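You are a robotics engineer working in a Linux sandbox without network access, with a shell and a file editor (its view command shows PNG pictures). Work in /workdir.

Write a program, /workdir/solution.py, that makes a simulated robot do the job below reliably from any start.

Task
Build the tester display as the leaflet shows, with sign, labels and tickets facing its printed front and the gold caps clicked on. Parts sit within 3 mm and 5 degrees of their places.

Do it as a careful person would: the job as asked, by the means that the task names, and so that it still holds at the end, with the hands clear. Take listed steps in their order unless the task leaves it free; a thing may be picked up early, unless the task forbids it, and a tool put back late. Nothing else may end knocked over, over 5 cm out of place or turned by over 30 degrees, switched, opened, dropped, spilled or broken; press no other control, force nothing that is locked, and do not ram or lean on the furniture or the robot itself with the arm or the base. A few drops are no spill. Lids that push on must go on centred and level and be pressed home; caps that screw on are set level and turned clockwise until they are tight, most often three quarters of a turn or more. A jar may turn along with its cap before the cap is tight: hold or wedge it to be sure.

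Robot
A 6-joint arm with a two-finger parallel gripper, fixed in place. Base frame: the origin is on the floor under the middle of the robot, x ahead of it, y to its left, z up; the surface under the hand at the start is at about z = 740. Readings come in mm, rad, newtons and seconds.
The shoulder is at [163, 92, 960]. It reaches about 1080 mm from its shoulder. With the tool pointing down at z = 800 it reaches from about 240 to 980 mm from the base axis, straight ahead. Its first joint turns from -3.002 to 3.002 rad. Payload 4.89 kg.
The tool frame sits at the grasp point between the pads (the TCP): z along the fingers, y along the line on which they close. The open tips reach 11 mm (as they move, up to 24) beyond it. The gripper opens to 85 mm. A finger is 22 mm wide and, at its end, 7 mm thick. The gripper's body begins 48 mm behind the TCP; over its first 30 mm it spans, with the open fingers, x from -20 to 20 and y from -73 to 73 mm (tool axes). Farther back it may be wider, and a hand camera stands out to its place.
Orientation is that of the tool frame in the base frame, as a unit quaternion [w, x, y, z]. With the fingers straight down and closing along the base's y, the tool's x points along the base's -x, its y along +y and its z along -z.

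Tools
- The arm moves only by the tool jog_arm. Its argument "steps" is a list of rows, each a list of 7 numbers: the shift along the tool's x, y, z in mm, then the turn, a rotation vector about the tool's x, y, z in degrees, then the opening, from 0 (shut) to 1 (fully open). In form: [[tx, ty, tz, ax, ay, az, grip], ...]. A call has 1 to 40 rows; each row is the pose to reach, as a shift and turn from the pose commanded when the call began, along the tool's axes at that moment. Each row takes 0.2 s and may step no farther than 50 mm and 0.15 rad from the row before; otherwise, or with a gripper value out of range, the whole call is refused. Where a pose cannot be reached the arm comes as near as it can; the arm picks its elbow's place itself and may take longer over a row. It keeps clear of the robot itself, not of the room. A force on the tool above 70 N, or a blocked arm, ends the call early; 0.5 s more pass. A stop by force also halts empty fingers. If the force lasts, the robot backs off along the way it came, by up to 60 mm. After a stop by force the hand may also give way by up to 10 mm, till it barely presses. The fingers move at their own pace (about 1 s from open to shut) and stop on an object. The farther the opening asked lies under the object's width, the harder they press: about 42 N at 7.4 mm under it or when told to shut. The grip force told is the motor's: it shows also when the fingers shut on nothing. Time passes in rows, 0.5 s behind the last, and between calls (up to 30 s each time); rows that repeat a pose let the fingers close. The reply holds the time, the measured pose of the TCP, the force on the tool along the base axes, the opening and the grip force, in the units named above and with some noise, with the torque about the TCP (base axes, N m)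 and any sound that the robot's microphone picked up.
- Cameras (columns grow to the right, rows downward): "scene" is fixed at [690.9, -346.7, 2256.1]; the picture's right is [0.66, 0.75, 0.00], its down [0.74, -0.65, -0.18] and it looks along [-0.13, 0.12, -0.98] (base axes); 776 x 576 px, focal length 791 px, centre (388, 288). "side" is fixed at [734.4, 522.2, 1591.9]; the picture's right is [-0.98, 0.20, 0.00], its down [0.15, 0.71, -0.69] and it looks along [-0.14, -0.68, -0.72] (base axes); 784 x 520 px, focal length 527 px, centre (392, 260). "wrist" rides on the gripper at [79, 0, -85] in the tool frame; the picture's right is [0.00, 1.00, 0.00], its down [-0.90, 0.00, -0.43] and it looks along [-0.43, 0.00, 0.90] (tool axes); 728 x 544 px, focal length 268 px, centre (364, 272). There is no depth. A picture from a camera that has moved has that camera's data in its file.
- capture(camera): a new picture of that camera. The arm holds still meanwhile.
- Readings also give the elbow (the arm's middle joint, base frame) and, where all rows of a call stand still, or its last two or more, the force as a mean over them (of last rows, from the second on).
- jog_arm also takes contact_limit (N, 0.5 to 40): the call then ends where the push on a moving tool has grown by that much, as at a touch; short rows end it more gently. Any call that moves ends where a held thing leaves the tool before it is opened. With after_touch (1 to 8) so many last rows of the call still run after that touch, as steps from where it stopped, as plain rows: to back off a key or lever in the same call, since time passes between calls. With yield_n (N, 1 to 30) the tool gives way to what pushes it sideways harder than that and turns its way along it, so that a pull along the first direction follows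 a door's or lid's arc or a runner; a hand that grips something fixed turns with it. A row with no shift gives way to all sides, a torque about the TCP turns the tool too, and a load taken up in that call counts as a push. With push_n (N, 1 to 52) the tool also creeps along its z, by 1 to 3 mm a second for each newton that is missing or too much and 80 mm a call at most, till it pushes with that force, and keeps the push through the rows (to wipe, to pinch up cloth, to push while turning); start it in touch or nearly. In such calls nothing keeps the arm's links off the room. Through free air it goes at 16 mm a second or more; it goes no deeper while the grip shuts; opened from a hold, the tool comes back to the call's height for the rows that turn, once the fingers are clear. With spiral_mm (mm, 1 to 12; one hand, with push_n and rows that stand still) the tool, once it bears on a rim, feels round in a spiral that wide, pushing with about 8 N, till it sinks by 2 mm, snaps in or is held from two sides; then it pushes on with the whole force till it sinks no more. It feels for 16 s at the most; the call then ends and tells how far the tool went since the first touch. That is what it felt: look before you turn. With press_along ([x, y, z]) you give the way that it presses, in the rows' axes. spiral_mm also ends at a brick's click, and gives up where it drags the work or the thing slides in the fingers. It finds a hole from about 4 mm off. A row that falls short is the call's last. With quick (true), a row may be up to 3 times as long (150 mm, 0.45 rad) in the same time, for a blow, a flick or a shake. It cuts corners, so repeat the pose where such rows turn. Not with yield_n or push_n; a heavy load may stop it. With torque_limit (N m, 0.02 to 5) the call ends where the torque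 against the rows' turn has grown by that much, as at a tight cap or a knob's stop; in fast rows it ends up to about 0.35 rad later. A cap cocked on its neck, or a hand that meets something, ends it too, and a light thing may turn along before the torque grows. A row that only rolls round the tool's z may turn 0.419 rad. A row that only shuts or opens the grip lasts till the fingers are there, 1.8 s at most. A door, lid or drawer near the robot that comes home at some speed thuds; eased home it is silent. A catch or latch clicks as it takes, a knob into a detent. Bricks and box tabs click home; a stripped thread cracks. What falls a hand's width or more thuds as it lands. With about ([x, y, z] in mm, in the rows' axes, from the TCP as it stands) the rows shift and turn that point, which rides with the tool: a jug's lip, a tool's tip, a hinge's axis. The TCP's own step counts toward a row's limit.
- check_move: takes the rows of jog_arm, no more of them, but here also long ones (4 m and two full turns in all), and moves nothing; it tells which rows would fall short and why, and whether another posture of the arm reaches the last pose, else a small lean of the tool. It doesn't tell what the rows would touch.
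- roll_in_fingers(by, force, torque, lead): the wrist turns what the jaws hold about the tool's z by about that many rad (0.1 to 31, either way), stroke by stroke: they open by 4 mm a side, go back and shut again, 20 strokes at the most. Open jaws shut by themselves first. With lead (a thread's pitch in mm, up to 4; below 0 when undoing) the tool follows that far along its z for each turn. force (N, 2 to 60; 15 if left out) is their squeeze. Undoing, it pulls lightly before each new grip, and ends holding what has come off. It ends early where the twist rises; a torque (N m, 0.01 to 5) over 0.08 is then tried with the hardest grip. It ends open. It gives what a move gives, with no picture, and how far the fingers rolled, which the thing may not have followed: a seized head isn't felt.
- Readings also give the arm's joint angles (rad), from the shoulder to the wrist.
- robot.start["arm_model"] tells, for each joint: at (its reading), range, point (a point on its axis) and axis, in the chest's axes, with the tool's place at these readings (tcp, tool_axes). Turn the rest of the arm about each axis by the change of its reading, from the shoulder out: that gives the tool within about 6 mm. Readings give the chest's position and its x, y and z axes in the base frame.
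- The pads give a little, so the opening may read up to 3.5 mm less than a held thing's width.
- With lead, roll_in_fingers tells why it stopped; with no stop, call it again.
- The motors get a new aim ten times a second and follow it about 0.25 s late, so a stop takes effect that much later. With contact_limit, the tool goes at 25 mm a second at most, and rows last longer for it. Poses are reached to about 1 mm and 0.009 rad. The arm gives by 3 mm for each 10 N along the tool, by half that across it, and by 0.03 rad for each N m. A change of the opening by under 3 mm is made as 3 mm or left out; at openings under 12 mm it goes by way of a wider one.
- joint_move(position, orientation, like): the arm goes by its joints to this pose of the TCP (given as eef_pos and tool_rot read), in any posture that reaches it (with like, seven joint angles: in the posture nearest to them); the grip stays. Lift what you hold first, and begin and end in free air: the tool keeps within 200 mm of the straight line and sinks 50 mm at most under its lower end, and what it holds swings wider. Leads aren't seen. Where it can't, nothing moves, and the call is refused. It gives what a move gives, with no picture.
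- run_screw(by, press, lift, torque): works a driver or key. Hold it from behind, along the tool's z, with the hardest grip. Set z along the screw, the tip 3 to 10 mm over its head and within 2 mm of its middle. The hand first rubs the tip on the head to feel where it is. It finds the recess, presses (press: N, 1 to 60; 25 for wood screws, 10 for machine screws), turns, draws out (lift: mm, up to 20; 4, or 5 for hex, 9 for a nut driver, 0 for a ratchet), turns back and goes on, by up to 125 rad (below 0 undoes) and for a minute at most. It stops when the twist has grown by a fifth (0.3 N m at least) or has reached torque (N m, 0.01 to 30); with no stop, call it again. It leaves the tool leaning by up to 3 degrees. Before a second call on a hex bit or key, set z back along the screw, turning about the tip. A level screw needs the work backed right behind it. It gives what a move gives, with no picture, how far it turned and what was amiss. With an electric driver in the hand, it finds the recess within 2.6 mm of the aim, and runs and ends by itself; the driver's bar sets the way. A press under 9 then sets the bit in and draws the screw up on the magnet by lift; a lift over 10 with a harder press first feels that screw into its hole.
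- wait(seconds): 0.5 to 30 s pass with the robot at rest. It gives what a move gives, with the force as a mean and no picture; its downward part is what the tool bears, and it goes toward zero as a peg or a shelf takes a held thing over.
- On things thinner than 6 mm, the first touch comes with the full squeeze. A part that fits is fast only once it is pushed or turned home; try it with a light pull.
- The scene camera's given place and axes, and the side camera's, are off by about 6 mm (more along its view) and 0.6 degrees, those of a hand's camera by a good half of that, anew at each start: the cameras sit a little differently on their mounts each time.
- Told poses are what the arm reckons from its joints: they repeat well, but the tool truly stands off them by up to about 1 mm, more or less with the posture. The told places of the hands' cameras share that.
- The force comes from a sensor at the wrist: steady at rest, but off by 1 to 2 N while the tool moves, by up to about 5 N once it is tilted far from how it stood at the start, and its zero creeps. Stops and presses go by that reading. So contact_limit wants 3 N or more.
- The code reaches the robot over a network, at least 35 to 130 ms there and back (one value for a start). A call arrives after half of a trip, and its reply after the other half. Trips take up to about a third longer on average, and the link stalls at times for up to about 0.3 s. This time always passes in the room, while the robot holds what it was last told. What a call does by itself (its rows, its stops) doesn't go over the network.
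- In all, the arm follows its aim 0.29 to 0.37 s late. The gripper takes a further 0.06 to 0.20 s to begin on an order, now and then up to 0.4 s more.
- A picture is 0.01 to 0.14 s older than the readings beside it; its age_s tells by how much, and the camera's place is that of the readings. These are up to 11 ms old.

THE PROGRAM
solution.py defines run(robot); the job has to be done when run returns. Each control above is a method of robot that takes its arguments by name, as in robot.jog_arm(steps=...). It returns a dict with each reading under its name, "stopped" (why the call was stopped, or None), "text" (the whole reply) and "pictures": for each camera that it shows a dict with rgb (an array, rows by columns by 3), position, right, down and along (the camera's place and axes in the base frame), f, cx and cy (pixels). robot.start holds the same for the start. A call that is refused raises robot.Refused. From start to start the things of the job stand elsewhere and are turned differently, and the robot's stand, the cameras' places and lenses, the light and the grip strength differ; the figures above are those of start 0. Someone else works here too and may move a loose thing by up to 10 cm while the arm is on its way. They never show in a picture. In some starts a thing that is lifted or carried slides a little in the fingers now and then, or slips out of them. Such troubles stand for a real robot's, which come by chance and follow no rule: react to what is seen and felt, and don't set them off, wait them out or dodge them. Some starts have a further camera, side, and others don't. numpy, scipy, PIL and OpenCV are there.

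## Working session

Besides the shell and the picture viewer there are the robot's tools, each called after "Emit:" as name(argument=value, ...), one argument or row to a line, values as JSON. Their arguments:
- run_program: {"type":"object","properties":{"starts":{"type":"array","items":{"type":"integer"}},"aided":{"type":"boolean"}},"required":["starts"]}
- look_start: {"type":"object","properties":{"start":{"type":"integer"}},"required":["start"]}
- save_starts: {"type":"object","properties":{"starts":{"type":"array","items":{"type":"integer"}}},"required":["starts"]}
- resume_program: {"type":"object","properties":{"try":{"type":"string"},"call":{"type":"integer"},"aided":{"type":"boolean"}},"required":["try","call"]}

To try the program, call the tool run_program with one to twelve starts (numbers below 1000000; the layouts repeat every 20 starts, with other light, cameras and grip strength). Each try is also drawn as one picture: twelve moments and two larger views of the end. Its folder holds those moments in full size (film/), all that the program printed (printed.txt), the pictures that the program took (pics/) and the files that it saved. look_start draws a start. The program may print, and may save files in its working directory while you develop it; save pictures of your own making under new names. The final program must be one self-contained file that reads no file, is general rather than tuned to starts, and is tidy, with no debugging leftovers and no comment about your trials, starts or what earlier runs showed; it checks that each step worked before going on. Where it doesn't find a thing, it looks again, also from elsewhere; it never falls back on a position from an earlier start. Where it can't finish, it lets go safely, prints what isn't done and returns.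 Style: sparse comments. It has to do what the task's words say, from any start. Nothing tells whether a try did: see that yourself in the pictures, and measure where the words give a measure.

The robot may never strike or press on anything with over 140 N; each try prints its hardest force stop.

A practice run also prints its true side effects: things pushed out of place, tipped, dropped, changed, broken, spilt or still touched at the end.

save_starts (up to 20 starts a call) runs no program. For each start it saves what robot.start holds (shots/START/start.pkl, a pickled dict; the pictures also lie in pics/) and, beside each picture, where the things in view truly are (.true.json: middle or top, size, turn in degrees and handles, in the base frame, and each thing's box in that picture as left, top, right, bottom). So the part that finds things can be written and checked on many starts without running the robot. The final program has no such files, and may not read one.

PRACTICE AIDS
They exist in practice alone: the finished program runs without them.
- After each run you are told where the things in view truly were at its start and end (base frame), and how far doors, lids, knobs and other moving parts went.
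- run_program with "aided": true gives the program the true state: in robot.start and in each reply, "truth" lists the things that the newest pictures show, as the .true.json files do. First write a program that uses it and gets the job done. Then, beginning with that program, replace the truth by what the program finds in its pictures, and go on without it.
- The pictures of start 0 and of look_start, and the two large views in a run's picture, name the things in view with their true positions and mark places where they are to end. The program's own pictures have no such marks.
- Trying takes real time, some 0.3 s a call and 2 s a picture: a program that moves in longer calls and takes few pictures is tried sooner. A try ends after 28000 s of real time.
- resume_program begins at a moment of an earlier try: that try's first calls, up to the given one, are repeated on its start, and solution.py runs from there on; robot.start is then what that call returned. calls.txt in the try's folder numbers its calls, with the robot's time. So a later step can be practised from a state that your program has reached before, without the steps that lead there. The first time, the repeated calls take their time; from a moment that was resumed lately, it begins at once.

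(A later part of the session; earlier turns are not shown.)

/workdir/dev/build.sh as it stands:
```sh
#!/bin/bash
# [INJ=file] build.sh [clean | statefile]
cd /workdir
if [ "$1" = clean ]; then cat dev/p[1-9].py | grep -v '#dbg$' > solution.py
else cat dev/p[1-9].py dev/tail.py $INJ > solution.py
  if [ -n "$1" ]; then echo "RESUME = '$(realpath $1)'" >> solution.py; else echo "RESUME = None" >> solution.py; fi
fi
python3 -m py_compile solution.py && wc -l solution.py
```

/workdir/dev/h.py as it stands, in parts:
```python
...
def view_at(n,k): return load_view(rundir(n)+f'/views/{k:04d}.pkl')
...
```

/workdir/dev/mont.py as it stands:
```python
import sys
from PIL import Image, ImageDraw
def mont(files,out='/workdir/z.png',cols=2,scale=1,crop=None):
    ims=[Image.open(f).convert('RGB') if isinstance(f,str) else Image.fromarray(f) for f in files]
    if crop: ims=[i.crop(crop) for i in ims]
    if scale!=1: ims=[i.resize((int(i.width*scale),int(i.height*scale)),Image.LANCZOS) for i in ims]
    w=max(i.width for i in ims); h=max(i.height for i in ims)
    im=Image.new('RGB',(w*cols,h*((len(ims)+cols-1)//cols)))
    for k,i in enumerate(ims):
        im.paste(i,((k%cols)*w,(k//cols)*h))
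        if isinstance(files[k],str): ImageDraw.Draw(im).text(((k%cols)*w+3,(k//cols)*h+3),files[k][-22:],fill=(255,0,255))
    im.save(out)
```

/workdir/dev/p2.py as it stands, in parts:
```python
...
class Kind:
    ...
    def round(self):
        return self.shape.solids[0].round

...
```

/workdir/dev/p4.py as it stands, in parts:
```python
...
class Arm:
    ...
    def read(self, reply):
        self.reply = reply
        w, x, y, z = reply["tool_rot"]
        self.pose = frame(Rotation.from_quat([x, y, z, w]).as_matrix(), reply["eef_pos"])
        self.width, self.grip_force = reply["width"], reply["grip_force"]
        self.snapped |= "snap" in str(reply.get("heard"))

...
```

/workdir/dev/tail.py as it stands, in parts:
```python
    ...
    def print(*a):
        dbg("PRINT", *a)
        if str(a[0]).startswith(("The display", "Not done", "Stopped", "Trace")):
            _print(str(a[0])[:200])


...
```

```bash
cd /workdir; export OMP_NUM_THREADS=1 OPENBLAS_NUM_THREADS=1; for d in runs/055_*; do echo "== $d"; grep -E "PRINT|UNSEEN" $d/dbg.txt | grep -v "is built" | cut -c1-130 | head -12; done; cat dev/margins.py | head -40; python3 dev/margins.py 055 | cut -c1-200 | head -40
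```

```text
== runs/055_start400
1 #299 t=513 c=84 PRINT At the orange tester: a move stopped (stopped in row 6: the held thing left the tool; the co.
1 #385 t=648 c=93 UNSEEN green pot 0.54
== runs/055_start401
1 #133 t=280 c=73 PRINT The left cap hasn't clicked.
1 #339 t=622 c=110 PRINT At the blue pot: the blue pot isn't where it was.
== runs/055_start402
1 #35 t=116 c=65 PRINT At the left post: the right support isn't where it was.
1 #195 t=363 c=76 PRINT At the right cap: the right cap isn't where it was.
== runs/055_start403
== runs/055_start404
== runs/055_start405
1 #145 t=297 c=72 PRINT The right cap hasn't clicked.
== runs/055_start406
== runs/055_start407
1 #35 t=116 c=64 PRINT At the left post: the left support isn't where it was.
1 #130 t=286 c=79 PRINT At the left cap: the left cap isn't where it was.
1 #176 t=382 c=97 PRINT The left cap hasn't clicked.
== runs/055_start408
1 #144 t=294 c=75 PRINT The left cap hasn't clicked.
1 #312 t=558 c=86 PRINT At the purple tester: the brown pot isn't where it was.
== runs/055_start409
1 #43 t=134 c=70 PRINT At the left post: a move stopped (stopped in row 19: the held thing left the tool; the c.
1 #163 t=379 c=116 PRINT At the left cap: a move stopped (stopped in row 6: the held thing left the tool; the co.
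1 #237 t=520 c=138 PRINT The right cap hasn't clicked.
== runs/055_start410
1 #134 t=290 c=71 PRINT The left cap hasn't clicked.
1 #168 t=350 c=73 PRINT The right cap hasn't clicked.
== runs/055_start411
1 #169 t=342 c=76 PRINT The right cap hasn't clicked.
import re,sys,glob,collections,numpy as np
pat=sys.argv[1]
T=collections.defaultdict(list)
for d in sorted(glob.glob(f'/workdir/runs/{pat}*')):
    s=d.split('start')[1]; cur=None
    for l in open(d+'/dbg.txt'):
        w=l.split()[4:]; t=' '.join(w)
        if not w: continue
        kind=lambda n:n.split()[-1]
        m=re.match(r'plan (.*) width',t)
        if m: cur=kind(m[1])
        if w[0]=='hover': T['hover',cur].append((float(w[-1]),s))
        m=re.match(r'located (.*?) (\[.*\]|None) (\S+)$',t)
        if m: T['located',kind(m[1])].append((float(m[3]),s))
        m=re.match(r'again (.*) (\S+)$',t)
        if m: T['again',kind(m[1])].append((float(m[2]),s))
        m=re.match(r'SEEN (.*?) \[.*\] (\S+) (\d)$',t)
        if m and int(m[3])>1: T['seen',kind(m[1])].append((float(m[2]),s))
        m=re.match(r'in hand \[.*?\] \[(.*)\] \S+$',t)
        if m: T['hand',cur].append((max(map(float,m[1].split())),s))
        m=re.match(r'base \[.*\] (\S+)$',t)
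        if m: T['base',''].append((float(m[1]),s))
for k in sorted(T):
    v=sorted(T[k]); print(*k,len(v),'med',np.median([a for a,_ in v]).round(2),' '.join(f'{a:.2f}({s})' for a,s in v[:4]))
again cap 8 med 0.82 0.77(402) 0.80(402) 0.81(409) 0.81(409)
again cup 9 med 0.74 0.61(400) 0.73(409) 0.74(402) 0.74(402)
again post 5 med 0.93 0.92(402) 0.93(407) 0.93(409) 0.96(402)
again pot 25 med 0.82 0.78(400) 0.78(400) 0.80(402) 0.80(408)
again shelf 6 med 1.0 1.00(402) 1.00(402) 1.00(407) 1.00(407)
again sign 3 med 0.78 0.64(409) 0.78(407) 0.79(402)
again support 12 med 0.93 0.90(409) 0.91(409) 0.92(402) 0.92(409)
again tester 27 med 0.94 0.91(400) 0.91(409) 0.91(409) 0.93(400)
again ticket 27 med 0.92 0.82(400) 0.85(400) 0.87(400) 0.87(409)
base  274 med 0.97 0.84(401) 0.85(400) 0.87(405) 0.87(407)
hand cap 26 med 0.7 0.47(400) 0.54(400) 0.56(400) 0.56(409)
hand cup 12 med 0.62 0.55(411) 0.57(400) 0.57(410) 0.58(402)
hand post 25 med 0.77 0.62(400) 0.66(402) 0.66(411) 0.67(407)
hand pot 39 med 0.65 0.29(400) 0.47(407) 0.56(410) 0.57(411)
hand shelf 12 med 0.87 0.85(407) 0.86(404) 0.86(409) 0.87(401)
hand sign 13 med 0.89 0.72(400) 0.78(411) 0.79(406) 0.83(404)
hand support 26 med 0.76 0.69(401) 0.69(404) 0.69(405) 0.69(407)
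hand tester 48 med 0.8 0.49(402) 0.56(402) 0.57(400) 0.58(400)
hand ticket 37 med 0.8 0.45(400) 0.55(400) 0.59(403) 0.63(400)
hover cap 27 med 0.83 0.06(402) 0.29(407) 0.74(410) 0.76(400)
hover cup 12 med 0.77 0.68(400) 0.68(410) 0.72(411) 0.75(406)
hover post 27 med 0.93 0.85(400) 0.85(409) 0.86(404) 0.87(411)
hover pot 53 med 0.76 0.12(401) 0.63(400) 0.64(411) 0.65(400)
hover shelf 12 med 0.98 0.97(410) 0.98(400) 0.98(401) 0.98(403)
hover sign 12 med 0.86 0.75(406) 0.78(411) 0.79(410) 0.85(407)
hover support 24 med 0.87 0.72(411) 0.75(410) 0.77(411) 0.81(400)
hover tester 51 med 0.92 0.79(402) 0.81(411) 0.82(404) 0.85(411)
hover ticket 36 med 0.93 0.89(405) 0.89(405) 0.90(402) 0.90(402)
located cap 27 med 0.85 0.74(400) 0.79(400) 0.79(408) 0.80(409)
located cup 12 med 0.74 0.61(400) 0.62(411) 0.68(405) 0.70(409)
located post 25 med 0.91 0.72(409) 0.80(400) 0.84(411) 0.87(409)
located pot 37 med 0.83 0.72(410) 0.75(410) 0.76(411) 0.77(403)
located shelf 12 med 1.0 0.98(400) 0.99(406) 0.99(408) 1.00(401)
located sign 12 med 0.77 0.70(411) 0.71(400) 0.72(410) 0.75(409)
located support 24 med 0.92 0.87(400) 0.88(400) 0.88(411) 0.88(411)
located tester 48 med 0.92 0.85(400) 0.86(400) 0.86(411) 0.87(411)
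located ticket 36 med 0.89 0.80(400) 0.80(411) 0.81(411) 0.82(400)
seen cap 24 med 0.8 0.76(400) 0.76(404) 0.77(402) 0.77(408)
seen cup 12 med 0.73 0.61(400) 0.63(411) 0.67(409) 0.69(405)
seen post 28 med 0.92 0.85(411) 0.85(411) 0.87(411) 0.88(411)
```

```bash
cd /workdir; export OMP_NUM_THREADS=1 OPENBLAS_NUM_THREADS=1; awk '{n=substr($2,2)+0} n>=345 && n<=400' runs/055_start400/dbg.txt | grep -E "^1" | cut -c1-190 | head -40; cat dev/crop.py | head -30
```

```text
1 #348 t=586 c=90 gripped 29.50 [0.90 -1.20 0.00] [-0.36  0.49 -0.34 -0.06 -0.13 -0.08]
1 #351 t=590 c=90 in hand [ 0.16 -0.72  0.52  0.52  0.08  0.  ] [0.63 0.61 0.47 0.42 0.43 0.32 0.33] 29.50
1 #351 t=590 c=90 in hand facing 0.25
1 #355 t=596 c=90 descent [0.00 0.00] 0.36 [0.70 -1.50 0.00] None
1 #359 t=600 c=90 SEEN purple tester [ 0.78  0.17  0.09 -0.19  0.22 -0.  ] 0.90 1
1 #360 t=601 c=91 plan green pot width 42 slants 10.00 10.00 yaw 0.00 goal 0 [-101.   24.   18.    0.   -0.    0.] 1.38
1 #363 t=607 c=91 hover [ 0.07  0.12 -0.45  0.    0.    0.  ] 0.65
1 #363 t=607 c=91 facing 167.50
1 #363 t=607 c=91 plan green pot width 42 slants 10.00 10.00 yaw 0.00 goal 0 [-101.   24.   18.    0.   -0.    0.] 2.21
1 #366 t=618 c=92 hover [ 0.63  0.45 -0.12 -0.    0.    0.  ] 0.70
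1 #366 t=618 c=92 facing -0.25
1 #372 t=624 c=92 gripped 41.60 [-0.40 -0.70 0.90] [ 0.33  0.12 -0.33 -0.15 -0.01 -0.09]
1 #376 t=637 c=93 in hand [-0.36 -0.35 -0.38  0.   -0.1  -0.  ] [0.58 0.50 0.50 0.32 -0.10 -0.12 0.36] 41.60
1 #376 t=637 c=93 in hand facing -2.50
1 #381 t=644 c=93 descent [0.00 0.00] 0.61 [0.80 -0.90 0.30] None
1 #385 t=648 c=93 UNSEEN green pot 0.54
1 #391 t=658 c=93 SEEN green pot [0.37 0.43 0.25 0.05 0.23 0.5 ] 0.75 3
1 #392 t=659 c=113 no plan blue pot 1
1 #392 t=659 c=114 plan blue pot width 42 slants 0.74 15.00 yaw -30.00 goal None [ 100. -100.    0.   -0.   -0.    0.] 6.18
1 #392 t=659 c=116 plan blue pot width 42 slants 10.00 10.00 yaw 20.00 goal 0 [-37.  25.  18.   0.  -0.   0.] 4.86
1 #396 t=699 c=117 hover [0.19 0.14 0.05 0.22 0.36 1.67] 0.63
1 #396 t=699 c=117 facing 0.42
1 #400 t=704 c=117 gripped 41.20 [0.40 -1.10 1.20] [ 0.13 -0.15 -0.46 -0.08  0.08 -0.03]
"""crop.py run/start x y z size n n n : crops round a point given in the mat frame"""
exec(open('dev/h.py').read())
r=sys.argv[1]; b=bench_of(r,'before_left_post'); P=apply(b.mat,[float(a) for a in sys.argv[2:5]]); S=float(sys.argv[5]); ims=[]
A=[int(a) for a in sys.argv[6:]]; V=views_of(r,A[0],A[1]) if len(A)==2 else [view_at(r,n) for n in A]
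for v in V:
    c=v.project(P); s=S*v.focal/((P-v.camera[:3,3])@v.camera[:3,2])
    if not v.shows(P[None]).all(): continue
    M=np.array([[120/s,0,120-120/s*c[0]],[0,120/s,120-120/s*c[1]]]); im=cv2.warpAffine(np.clip(v.rgb*float(os.environ.get('G',1.2)),0,255).astype(np.uint8),M,(240,240),flags=cv2.INTER_CUBIC)
    cv2.putText(im,str(v.n),(5,20),0,0.6,(255,0,0),2); ims.append(im)
C=min(6,len(ims)); ims+=[ims[0]*0]*(-len(ims)%C)
cv2.imwrite('/tmp/a.png',np.vstack([np.hstack(ims[i:i+C]) for i in range(0,len(ims),C)])[...,::-1])
```

```bash
cd /workdir; export OMP_NUM_THREADS=1 OPENBLAS_NUM_THREADS=1; awk '{n=substr($2,2)+0} n>=400 && n<=450' runs/055_start400/dbg.txt | grep -E "^1" | cut -c1-190 | head -30; N=$(grep -E "in hand \[" runs/055_start400/dbg.txt | awk '{n=substr($2,2)+0} n>400{print n; exit}'); python3 - <<E
exec(open('dev/h.py').read())
v=view_at('055_start400',$N); cv2.imwrite('/tmp/a.png',np.clip(v.rgb,0,255).astype(np.uint8)[...,::-1])
E
```

```text
1 #400 t=704 c=117 gripped 41.20 [0.40 -1.10 1.20] [ 0.13 -0.15 -0.46 -0.08  0.08 -0.03]
1 #403 t=714 c=117 in hand [ -0.6   -0.54 -27.96  -0.12   0.07  -0.  ] [0.21 0.10 0.15 0.18 0.27 0.29 0.18] 40.90
1 #406 t=720 c=117 set down -6.07
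1 #416 t=742 c=125 searched blue pot [  98.17 -103.39   17.9 ] 0.00 0.91
1 #417 t=750 c=127 plan blue pot width 42 slants 10.00 10.00 yaw 20.00 goal 0 [-37.  25.  18.   0.  -0.   0.] 4.89
1 #420 t=758 c=127 hover [ 0.1   0.18 -0.21  0.   -0.    0.  ] 0.78
1 #420 t=758 c=127 facing -0.50
1 #427 t=766 c=127 gripped 41.60 [0.80 -1.10 0.70] [-0.    0.11  0.11 -0.14 -0.13  0.06]
1 #430 t=770 c=127 in hand [ 0.13 -0.38  0.1  -0.15 -0.14 -0.  ] [0.60 0.55 0.55 0.42 -0.10 -0.12 0.37] 41.20
1 #430 t=770 c=127 in hand facing 0.50
1 #435 t=777 c=128 descent [0.00 0.00] 0.75 [0.80 -1.30 0.60] None
1 #439 t=781 c=128 SEEN blue pot [ 0.69  0.4  -0.55  0.19 -0.05 -0.  ] 0.73 1
1 #440 t=782 c=130 plan brown pot width 42 slants 25.00 25.00 yaw 30.00 goal 0 [27. 25. 18.  0. -0.  0.] 5.08
1 #443 t=790 c=130 hover [-0.11  0.48 -0.5   0.    0.    0.  ] 0.76
1 #443 t=790 c=130 facing -149.00
1 #443 t=790 c=132 plan brown pot width 42 slants 25.00 25.00 yaw 30.00 goal 0 [27. 25. 18.  0. -0.  0.] 5.82
1 #445 t=799 c=132 hover [ 0.32  0.83  0.15  0.    0.   -0.  ] 0.88
1 #445 t=799 c=133 facing 0.25
1 #449 t=804 c=133 gripped 41.20 [-0.70 1.20 1.50] [ 0.06 -0.01 -0.18  0.05  0.27  0.04]Traceback (most recent call last):
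  File "<stdin>", line 2, in <module>
  File "<string>", line 17, in view_at
  File "<string>", line 12, in rundir
ValueError: invalid literal for int() with base 10: '055_start400'
```

View /tmp/a.png

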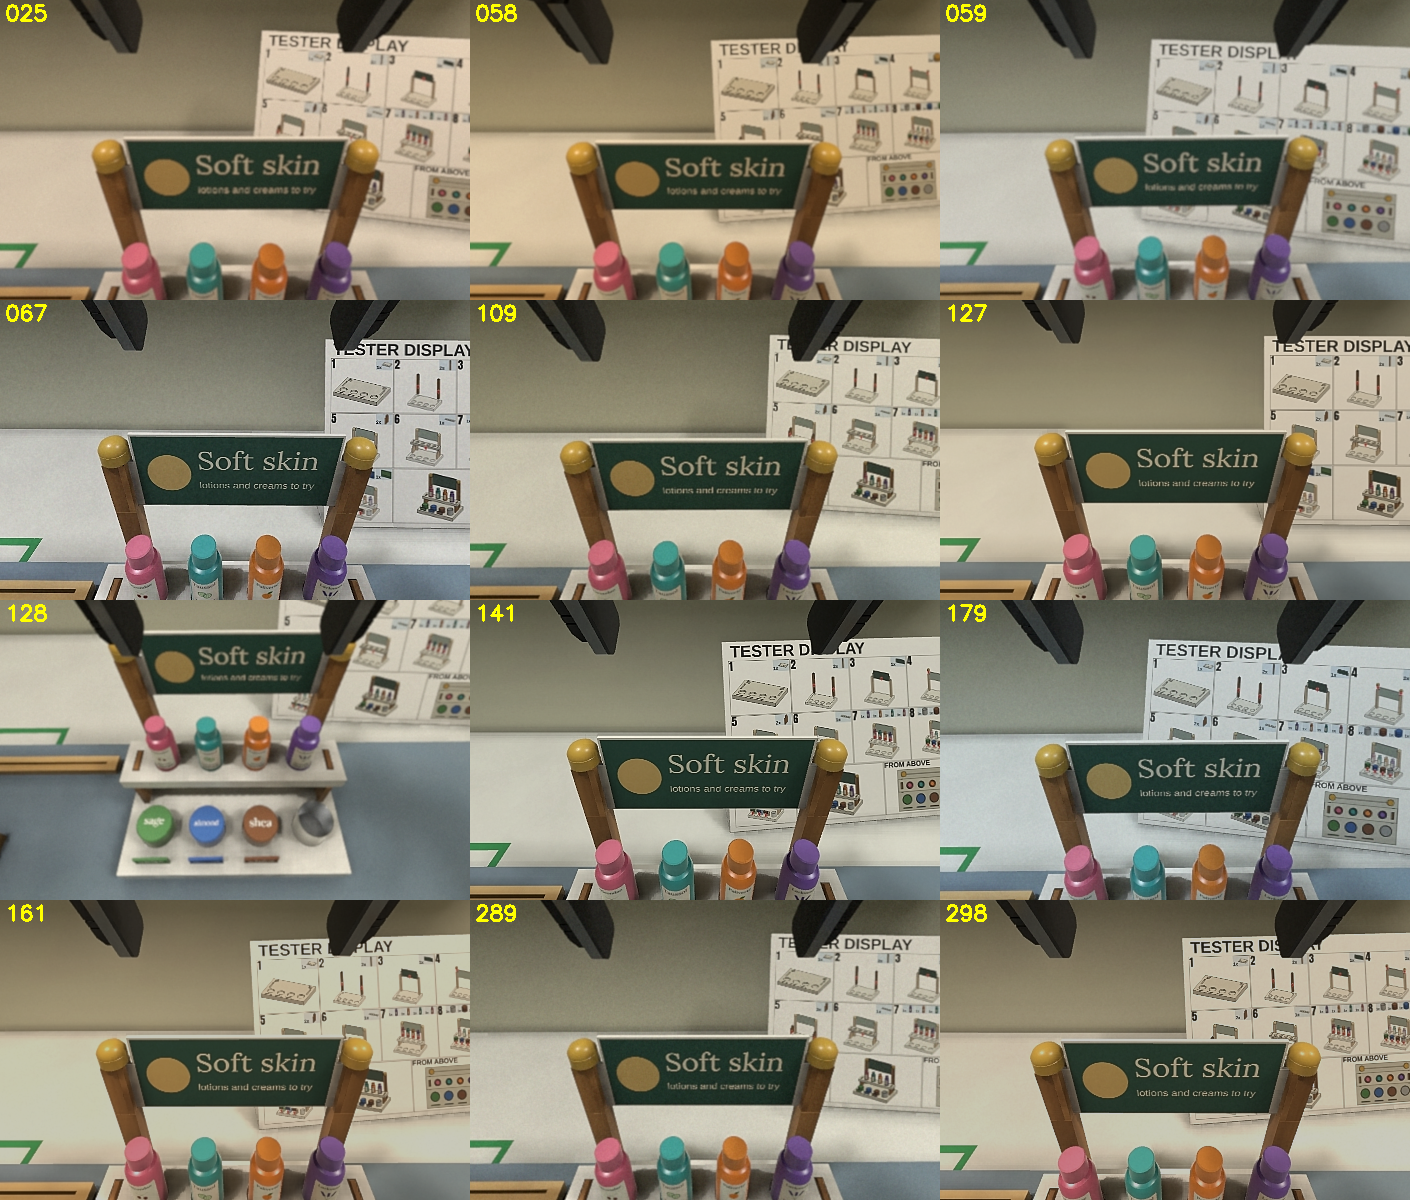

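```bash
cd /workdir; export OMP_NUM_THREADS=1 OPENBLAS_NUM_THREADS=1; python3 - <<E
exec(open('dev/h.py').read())
ims=[np.clip(view_at('055/400',n).rgb,0,255).astype(np.uint8)[130:430,180:550] for n in (396,403,430)]
cv2.imwrite('/tmp/a.png',np.hstack(ims)[...,::-1])
E
awk '{n=substr($2,2)+0} n>=400 && n<=408' runs/055_start400/dbg.txt | grep -E "^2" | cut -c1-220 | head -12
```

```text
2 #400 t=704 c=117   jog 1 {} [ 0.12 -0.13 -0.39 -0.02  0.08 -0.02] [0.40 -1.10 1.20] 41.20 7.80 None 
2 #401 t=706 c=117   jog 6 {} [-0.21 -0.33  0.2  -0.17  0.01 -0.02] [0.50 -0.30 -0.50] 41.20 7.30 None 
2 #401 t=706 c=117  travel 0.12 85 38 [101.45 -97.49  51.01] [18.00 18.00]
2 #402 t=714 c=117   jog 38 {} [ 1.25  0.1  -1.62 -0.2   0.2  -0.06] [-0.50 1.50 5.40] 40.90 7.00 None 
2 #404 t=716 c=117   jog 2 {} [-0.55  0.48  1.18 -0.09  0.12  0.13] [-0.50 -0.70 -0.70] 40.90 6.40 None 
2 #405 t=718 c=117   jog 5 {'contact_limit': 3} [-0.91  0.08 -0.65 -0.07  0.09  0.1 ] [-0.70 -0.60 0.20] 40.90 6.60 None 
2 #406 t=720 c=117   jog 18 {'contact_limit': 3} [-0.97  0.3  -0.26 -0.07  0.09  0.1 ] [-0.50 -1.00 0.60] 40.90 6.80 stopped in row 13: the force on the tool changed by as much as was asked; the commanded po 
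2 #407 t=722 c=117   jog 1 {} [-0.97  0.3  -0.26 -0.07  0.09  0.1 ] [-0.70 -0.70 0.60] 50.40 0.00 None 
2 #408 t=723 c=117   jog 4 {} [-1.16  0.3  -0.31 -0.07  0.09  0.1 ] [-1.00 -0.70 -0.20] 50.40 0.10 None 
2 #408 t=723 c=117  travel 0.12 85 23 [  97.69 -100.    119.82] [14.93 18.00]
```

View /tmp/a.png

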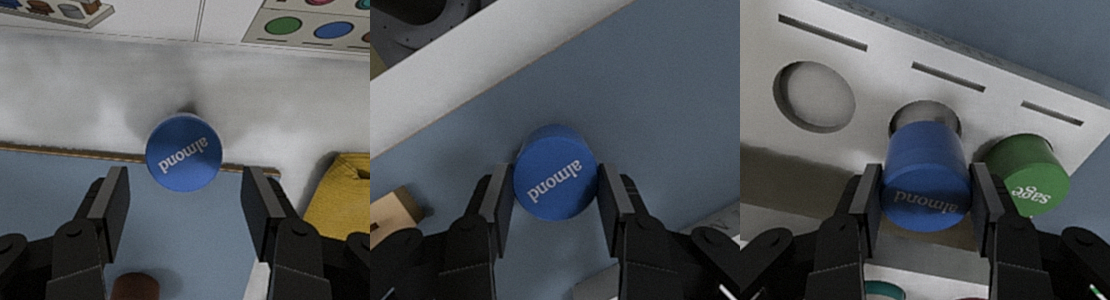

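```bash
cd /workdir; python3 - <<'E'
import random
random.seed(11)
groups=[["left post","right post","sign"],["left cap","right cap","left support","right support"],["shelf","pink tester","teal tester","orange tester","purple tester"],["green pot","blue pot","brown pot","steel cup"],["green ticket","blue ticket","brown ticket"]]
I={}
for k,s in enumerate(range(500,512)):
    gs=[g for i,g in enumerate(groups) if i!=k%5]
    I[s]=[(random.choice(g),round(random.uniform(0.25,0.85),2)) for g in gs]
open('dev/inject8.py','w').write(f"MAX_CALLS = 1500\nINJECT = {I!r}\n")
for s in I: print(s,I[s])
E
INJ=dev/inject8.py dev/build.sh
```

```text
500 [('right support', 0.77), ('orange tester', 0.52), ('blue pot', 0.36), ('brown ticket', 0.54)]
501 [('sign', 0.73), ('shelf', 0.52), ('blue pot', 0.3), ('brown ticket', 0.63)]
502 [('sign', 0.84), ('right support', 0.64), ('blue pot', 0.62), ('brown ticket', 0.29)]
503 [('left post', 0.36), ('right cap', 0.61), ('orange tester', 0.45), ('brown ticket', 0.76)]
504 [('sign', 0.39), ('left support', 0.55), ('shelf', 0.52), ('brown pot', 0.49)]
505 [('left cap', 0.67), ('teal tester', 0.7), ('brown pot', 0.27), ('brown ticket', 0.71)]
506 [('right post', 0.31), ('teal tester', 0.48), ('green pot', 0.76), ('green ticket', 0.38)]
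507 [('left post', 0.53), ('right support', 0.5), ('blue pot', 0.72), ('blue ticket', 0.45)]
508 [('right post', 0.45), ('right support', 0.7), ('shelf', 0.33), ('brown ticket', 0.31)]
509 [('left post', 0.53), ('right support', 0.36), ('purple tester', 0.36), ('blue pot', 0.84)]
510 [('right cap', 0.5), ('orange tester', 0.32), ('steel cup', 0.84), ('green ticket', 0.41)]
511 [('sign', 0.43), ('shelf', 0.38), ('steel cup', 0.85), ('brown ticket', 0.64)]
2640 solution.py
```

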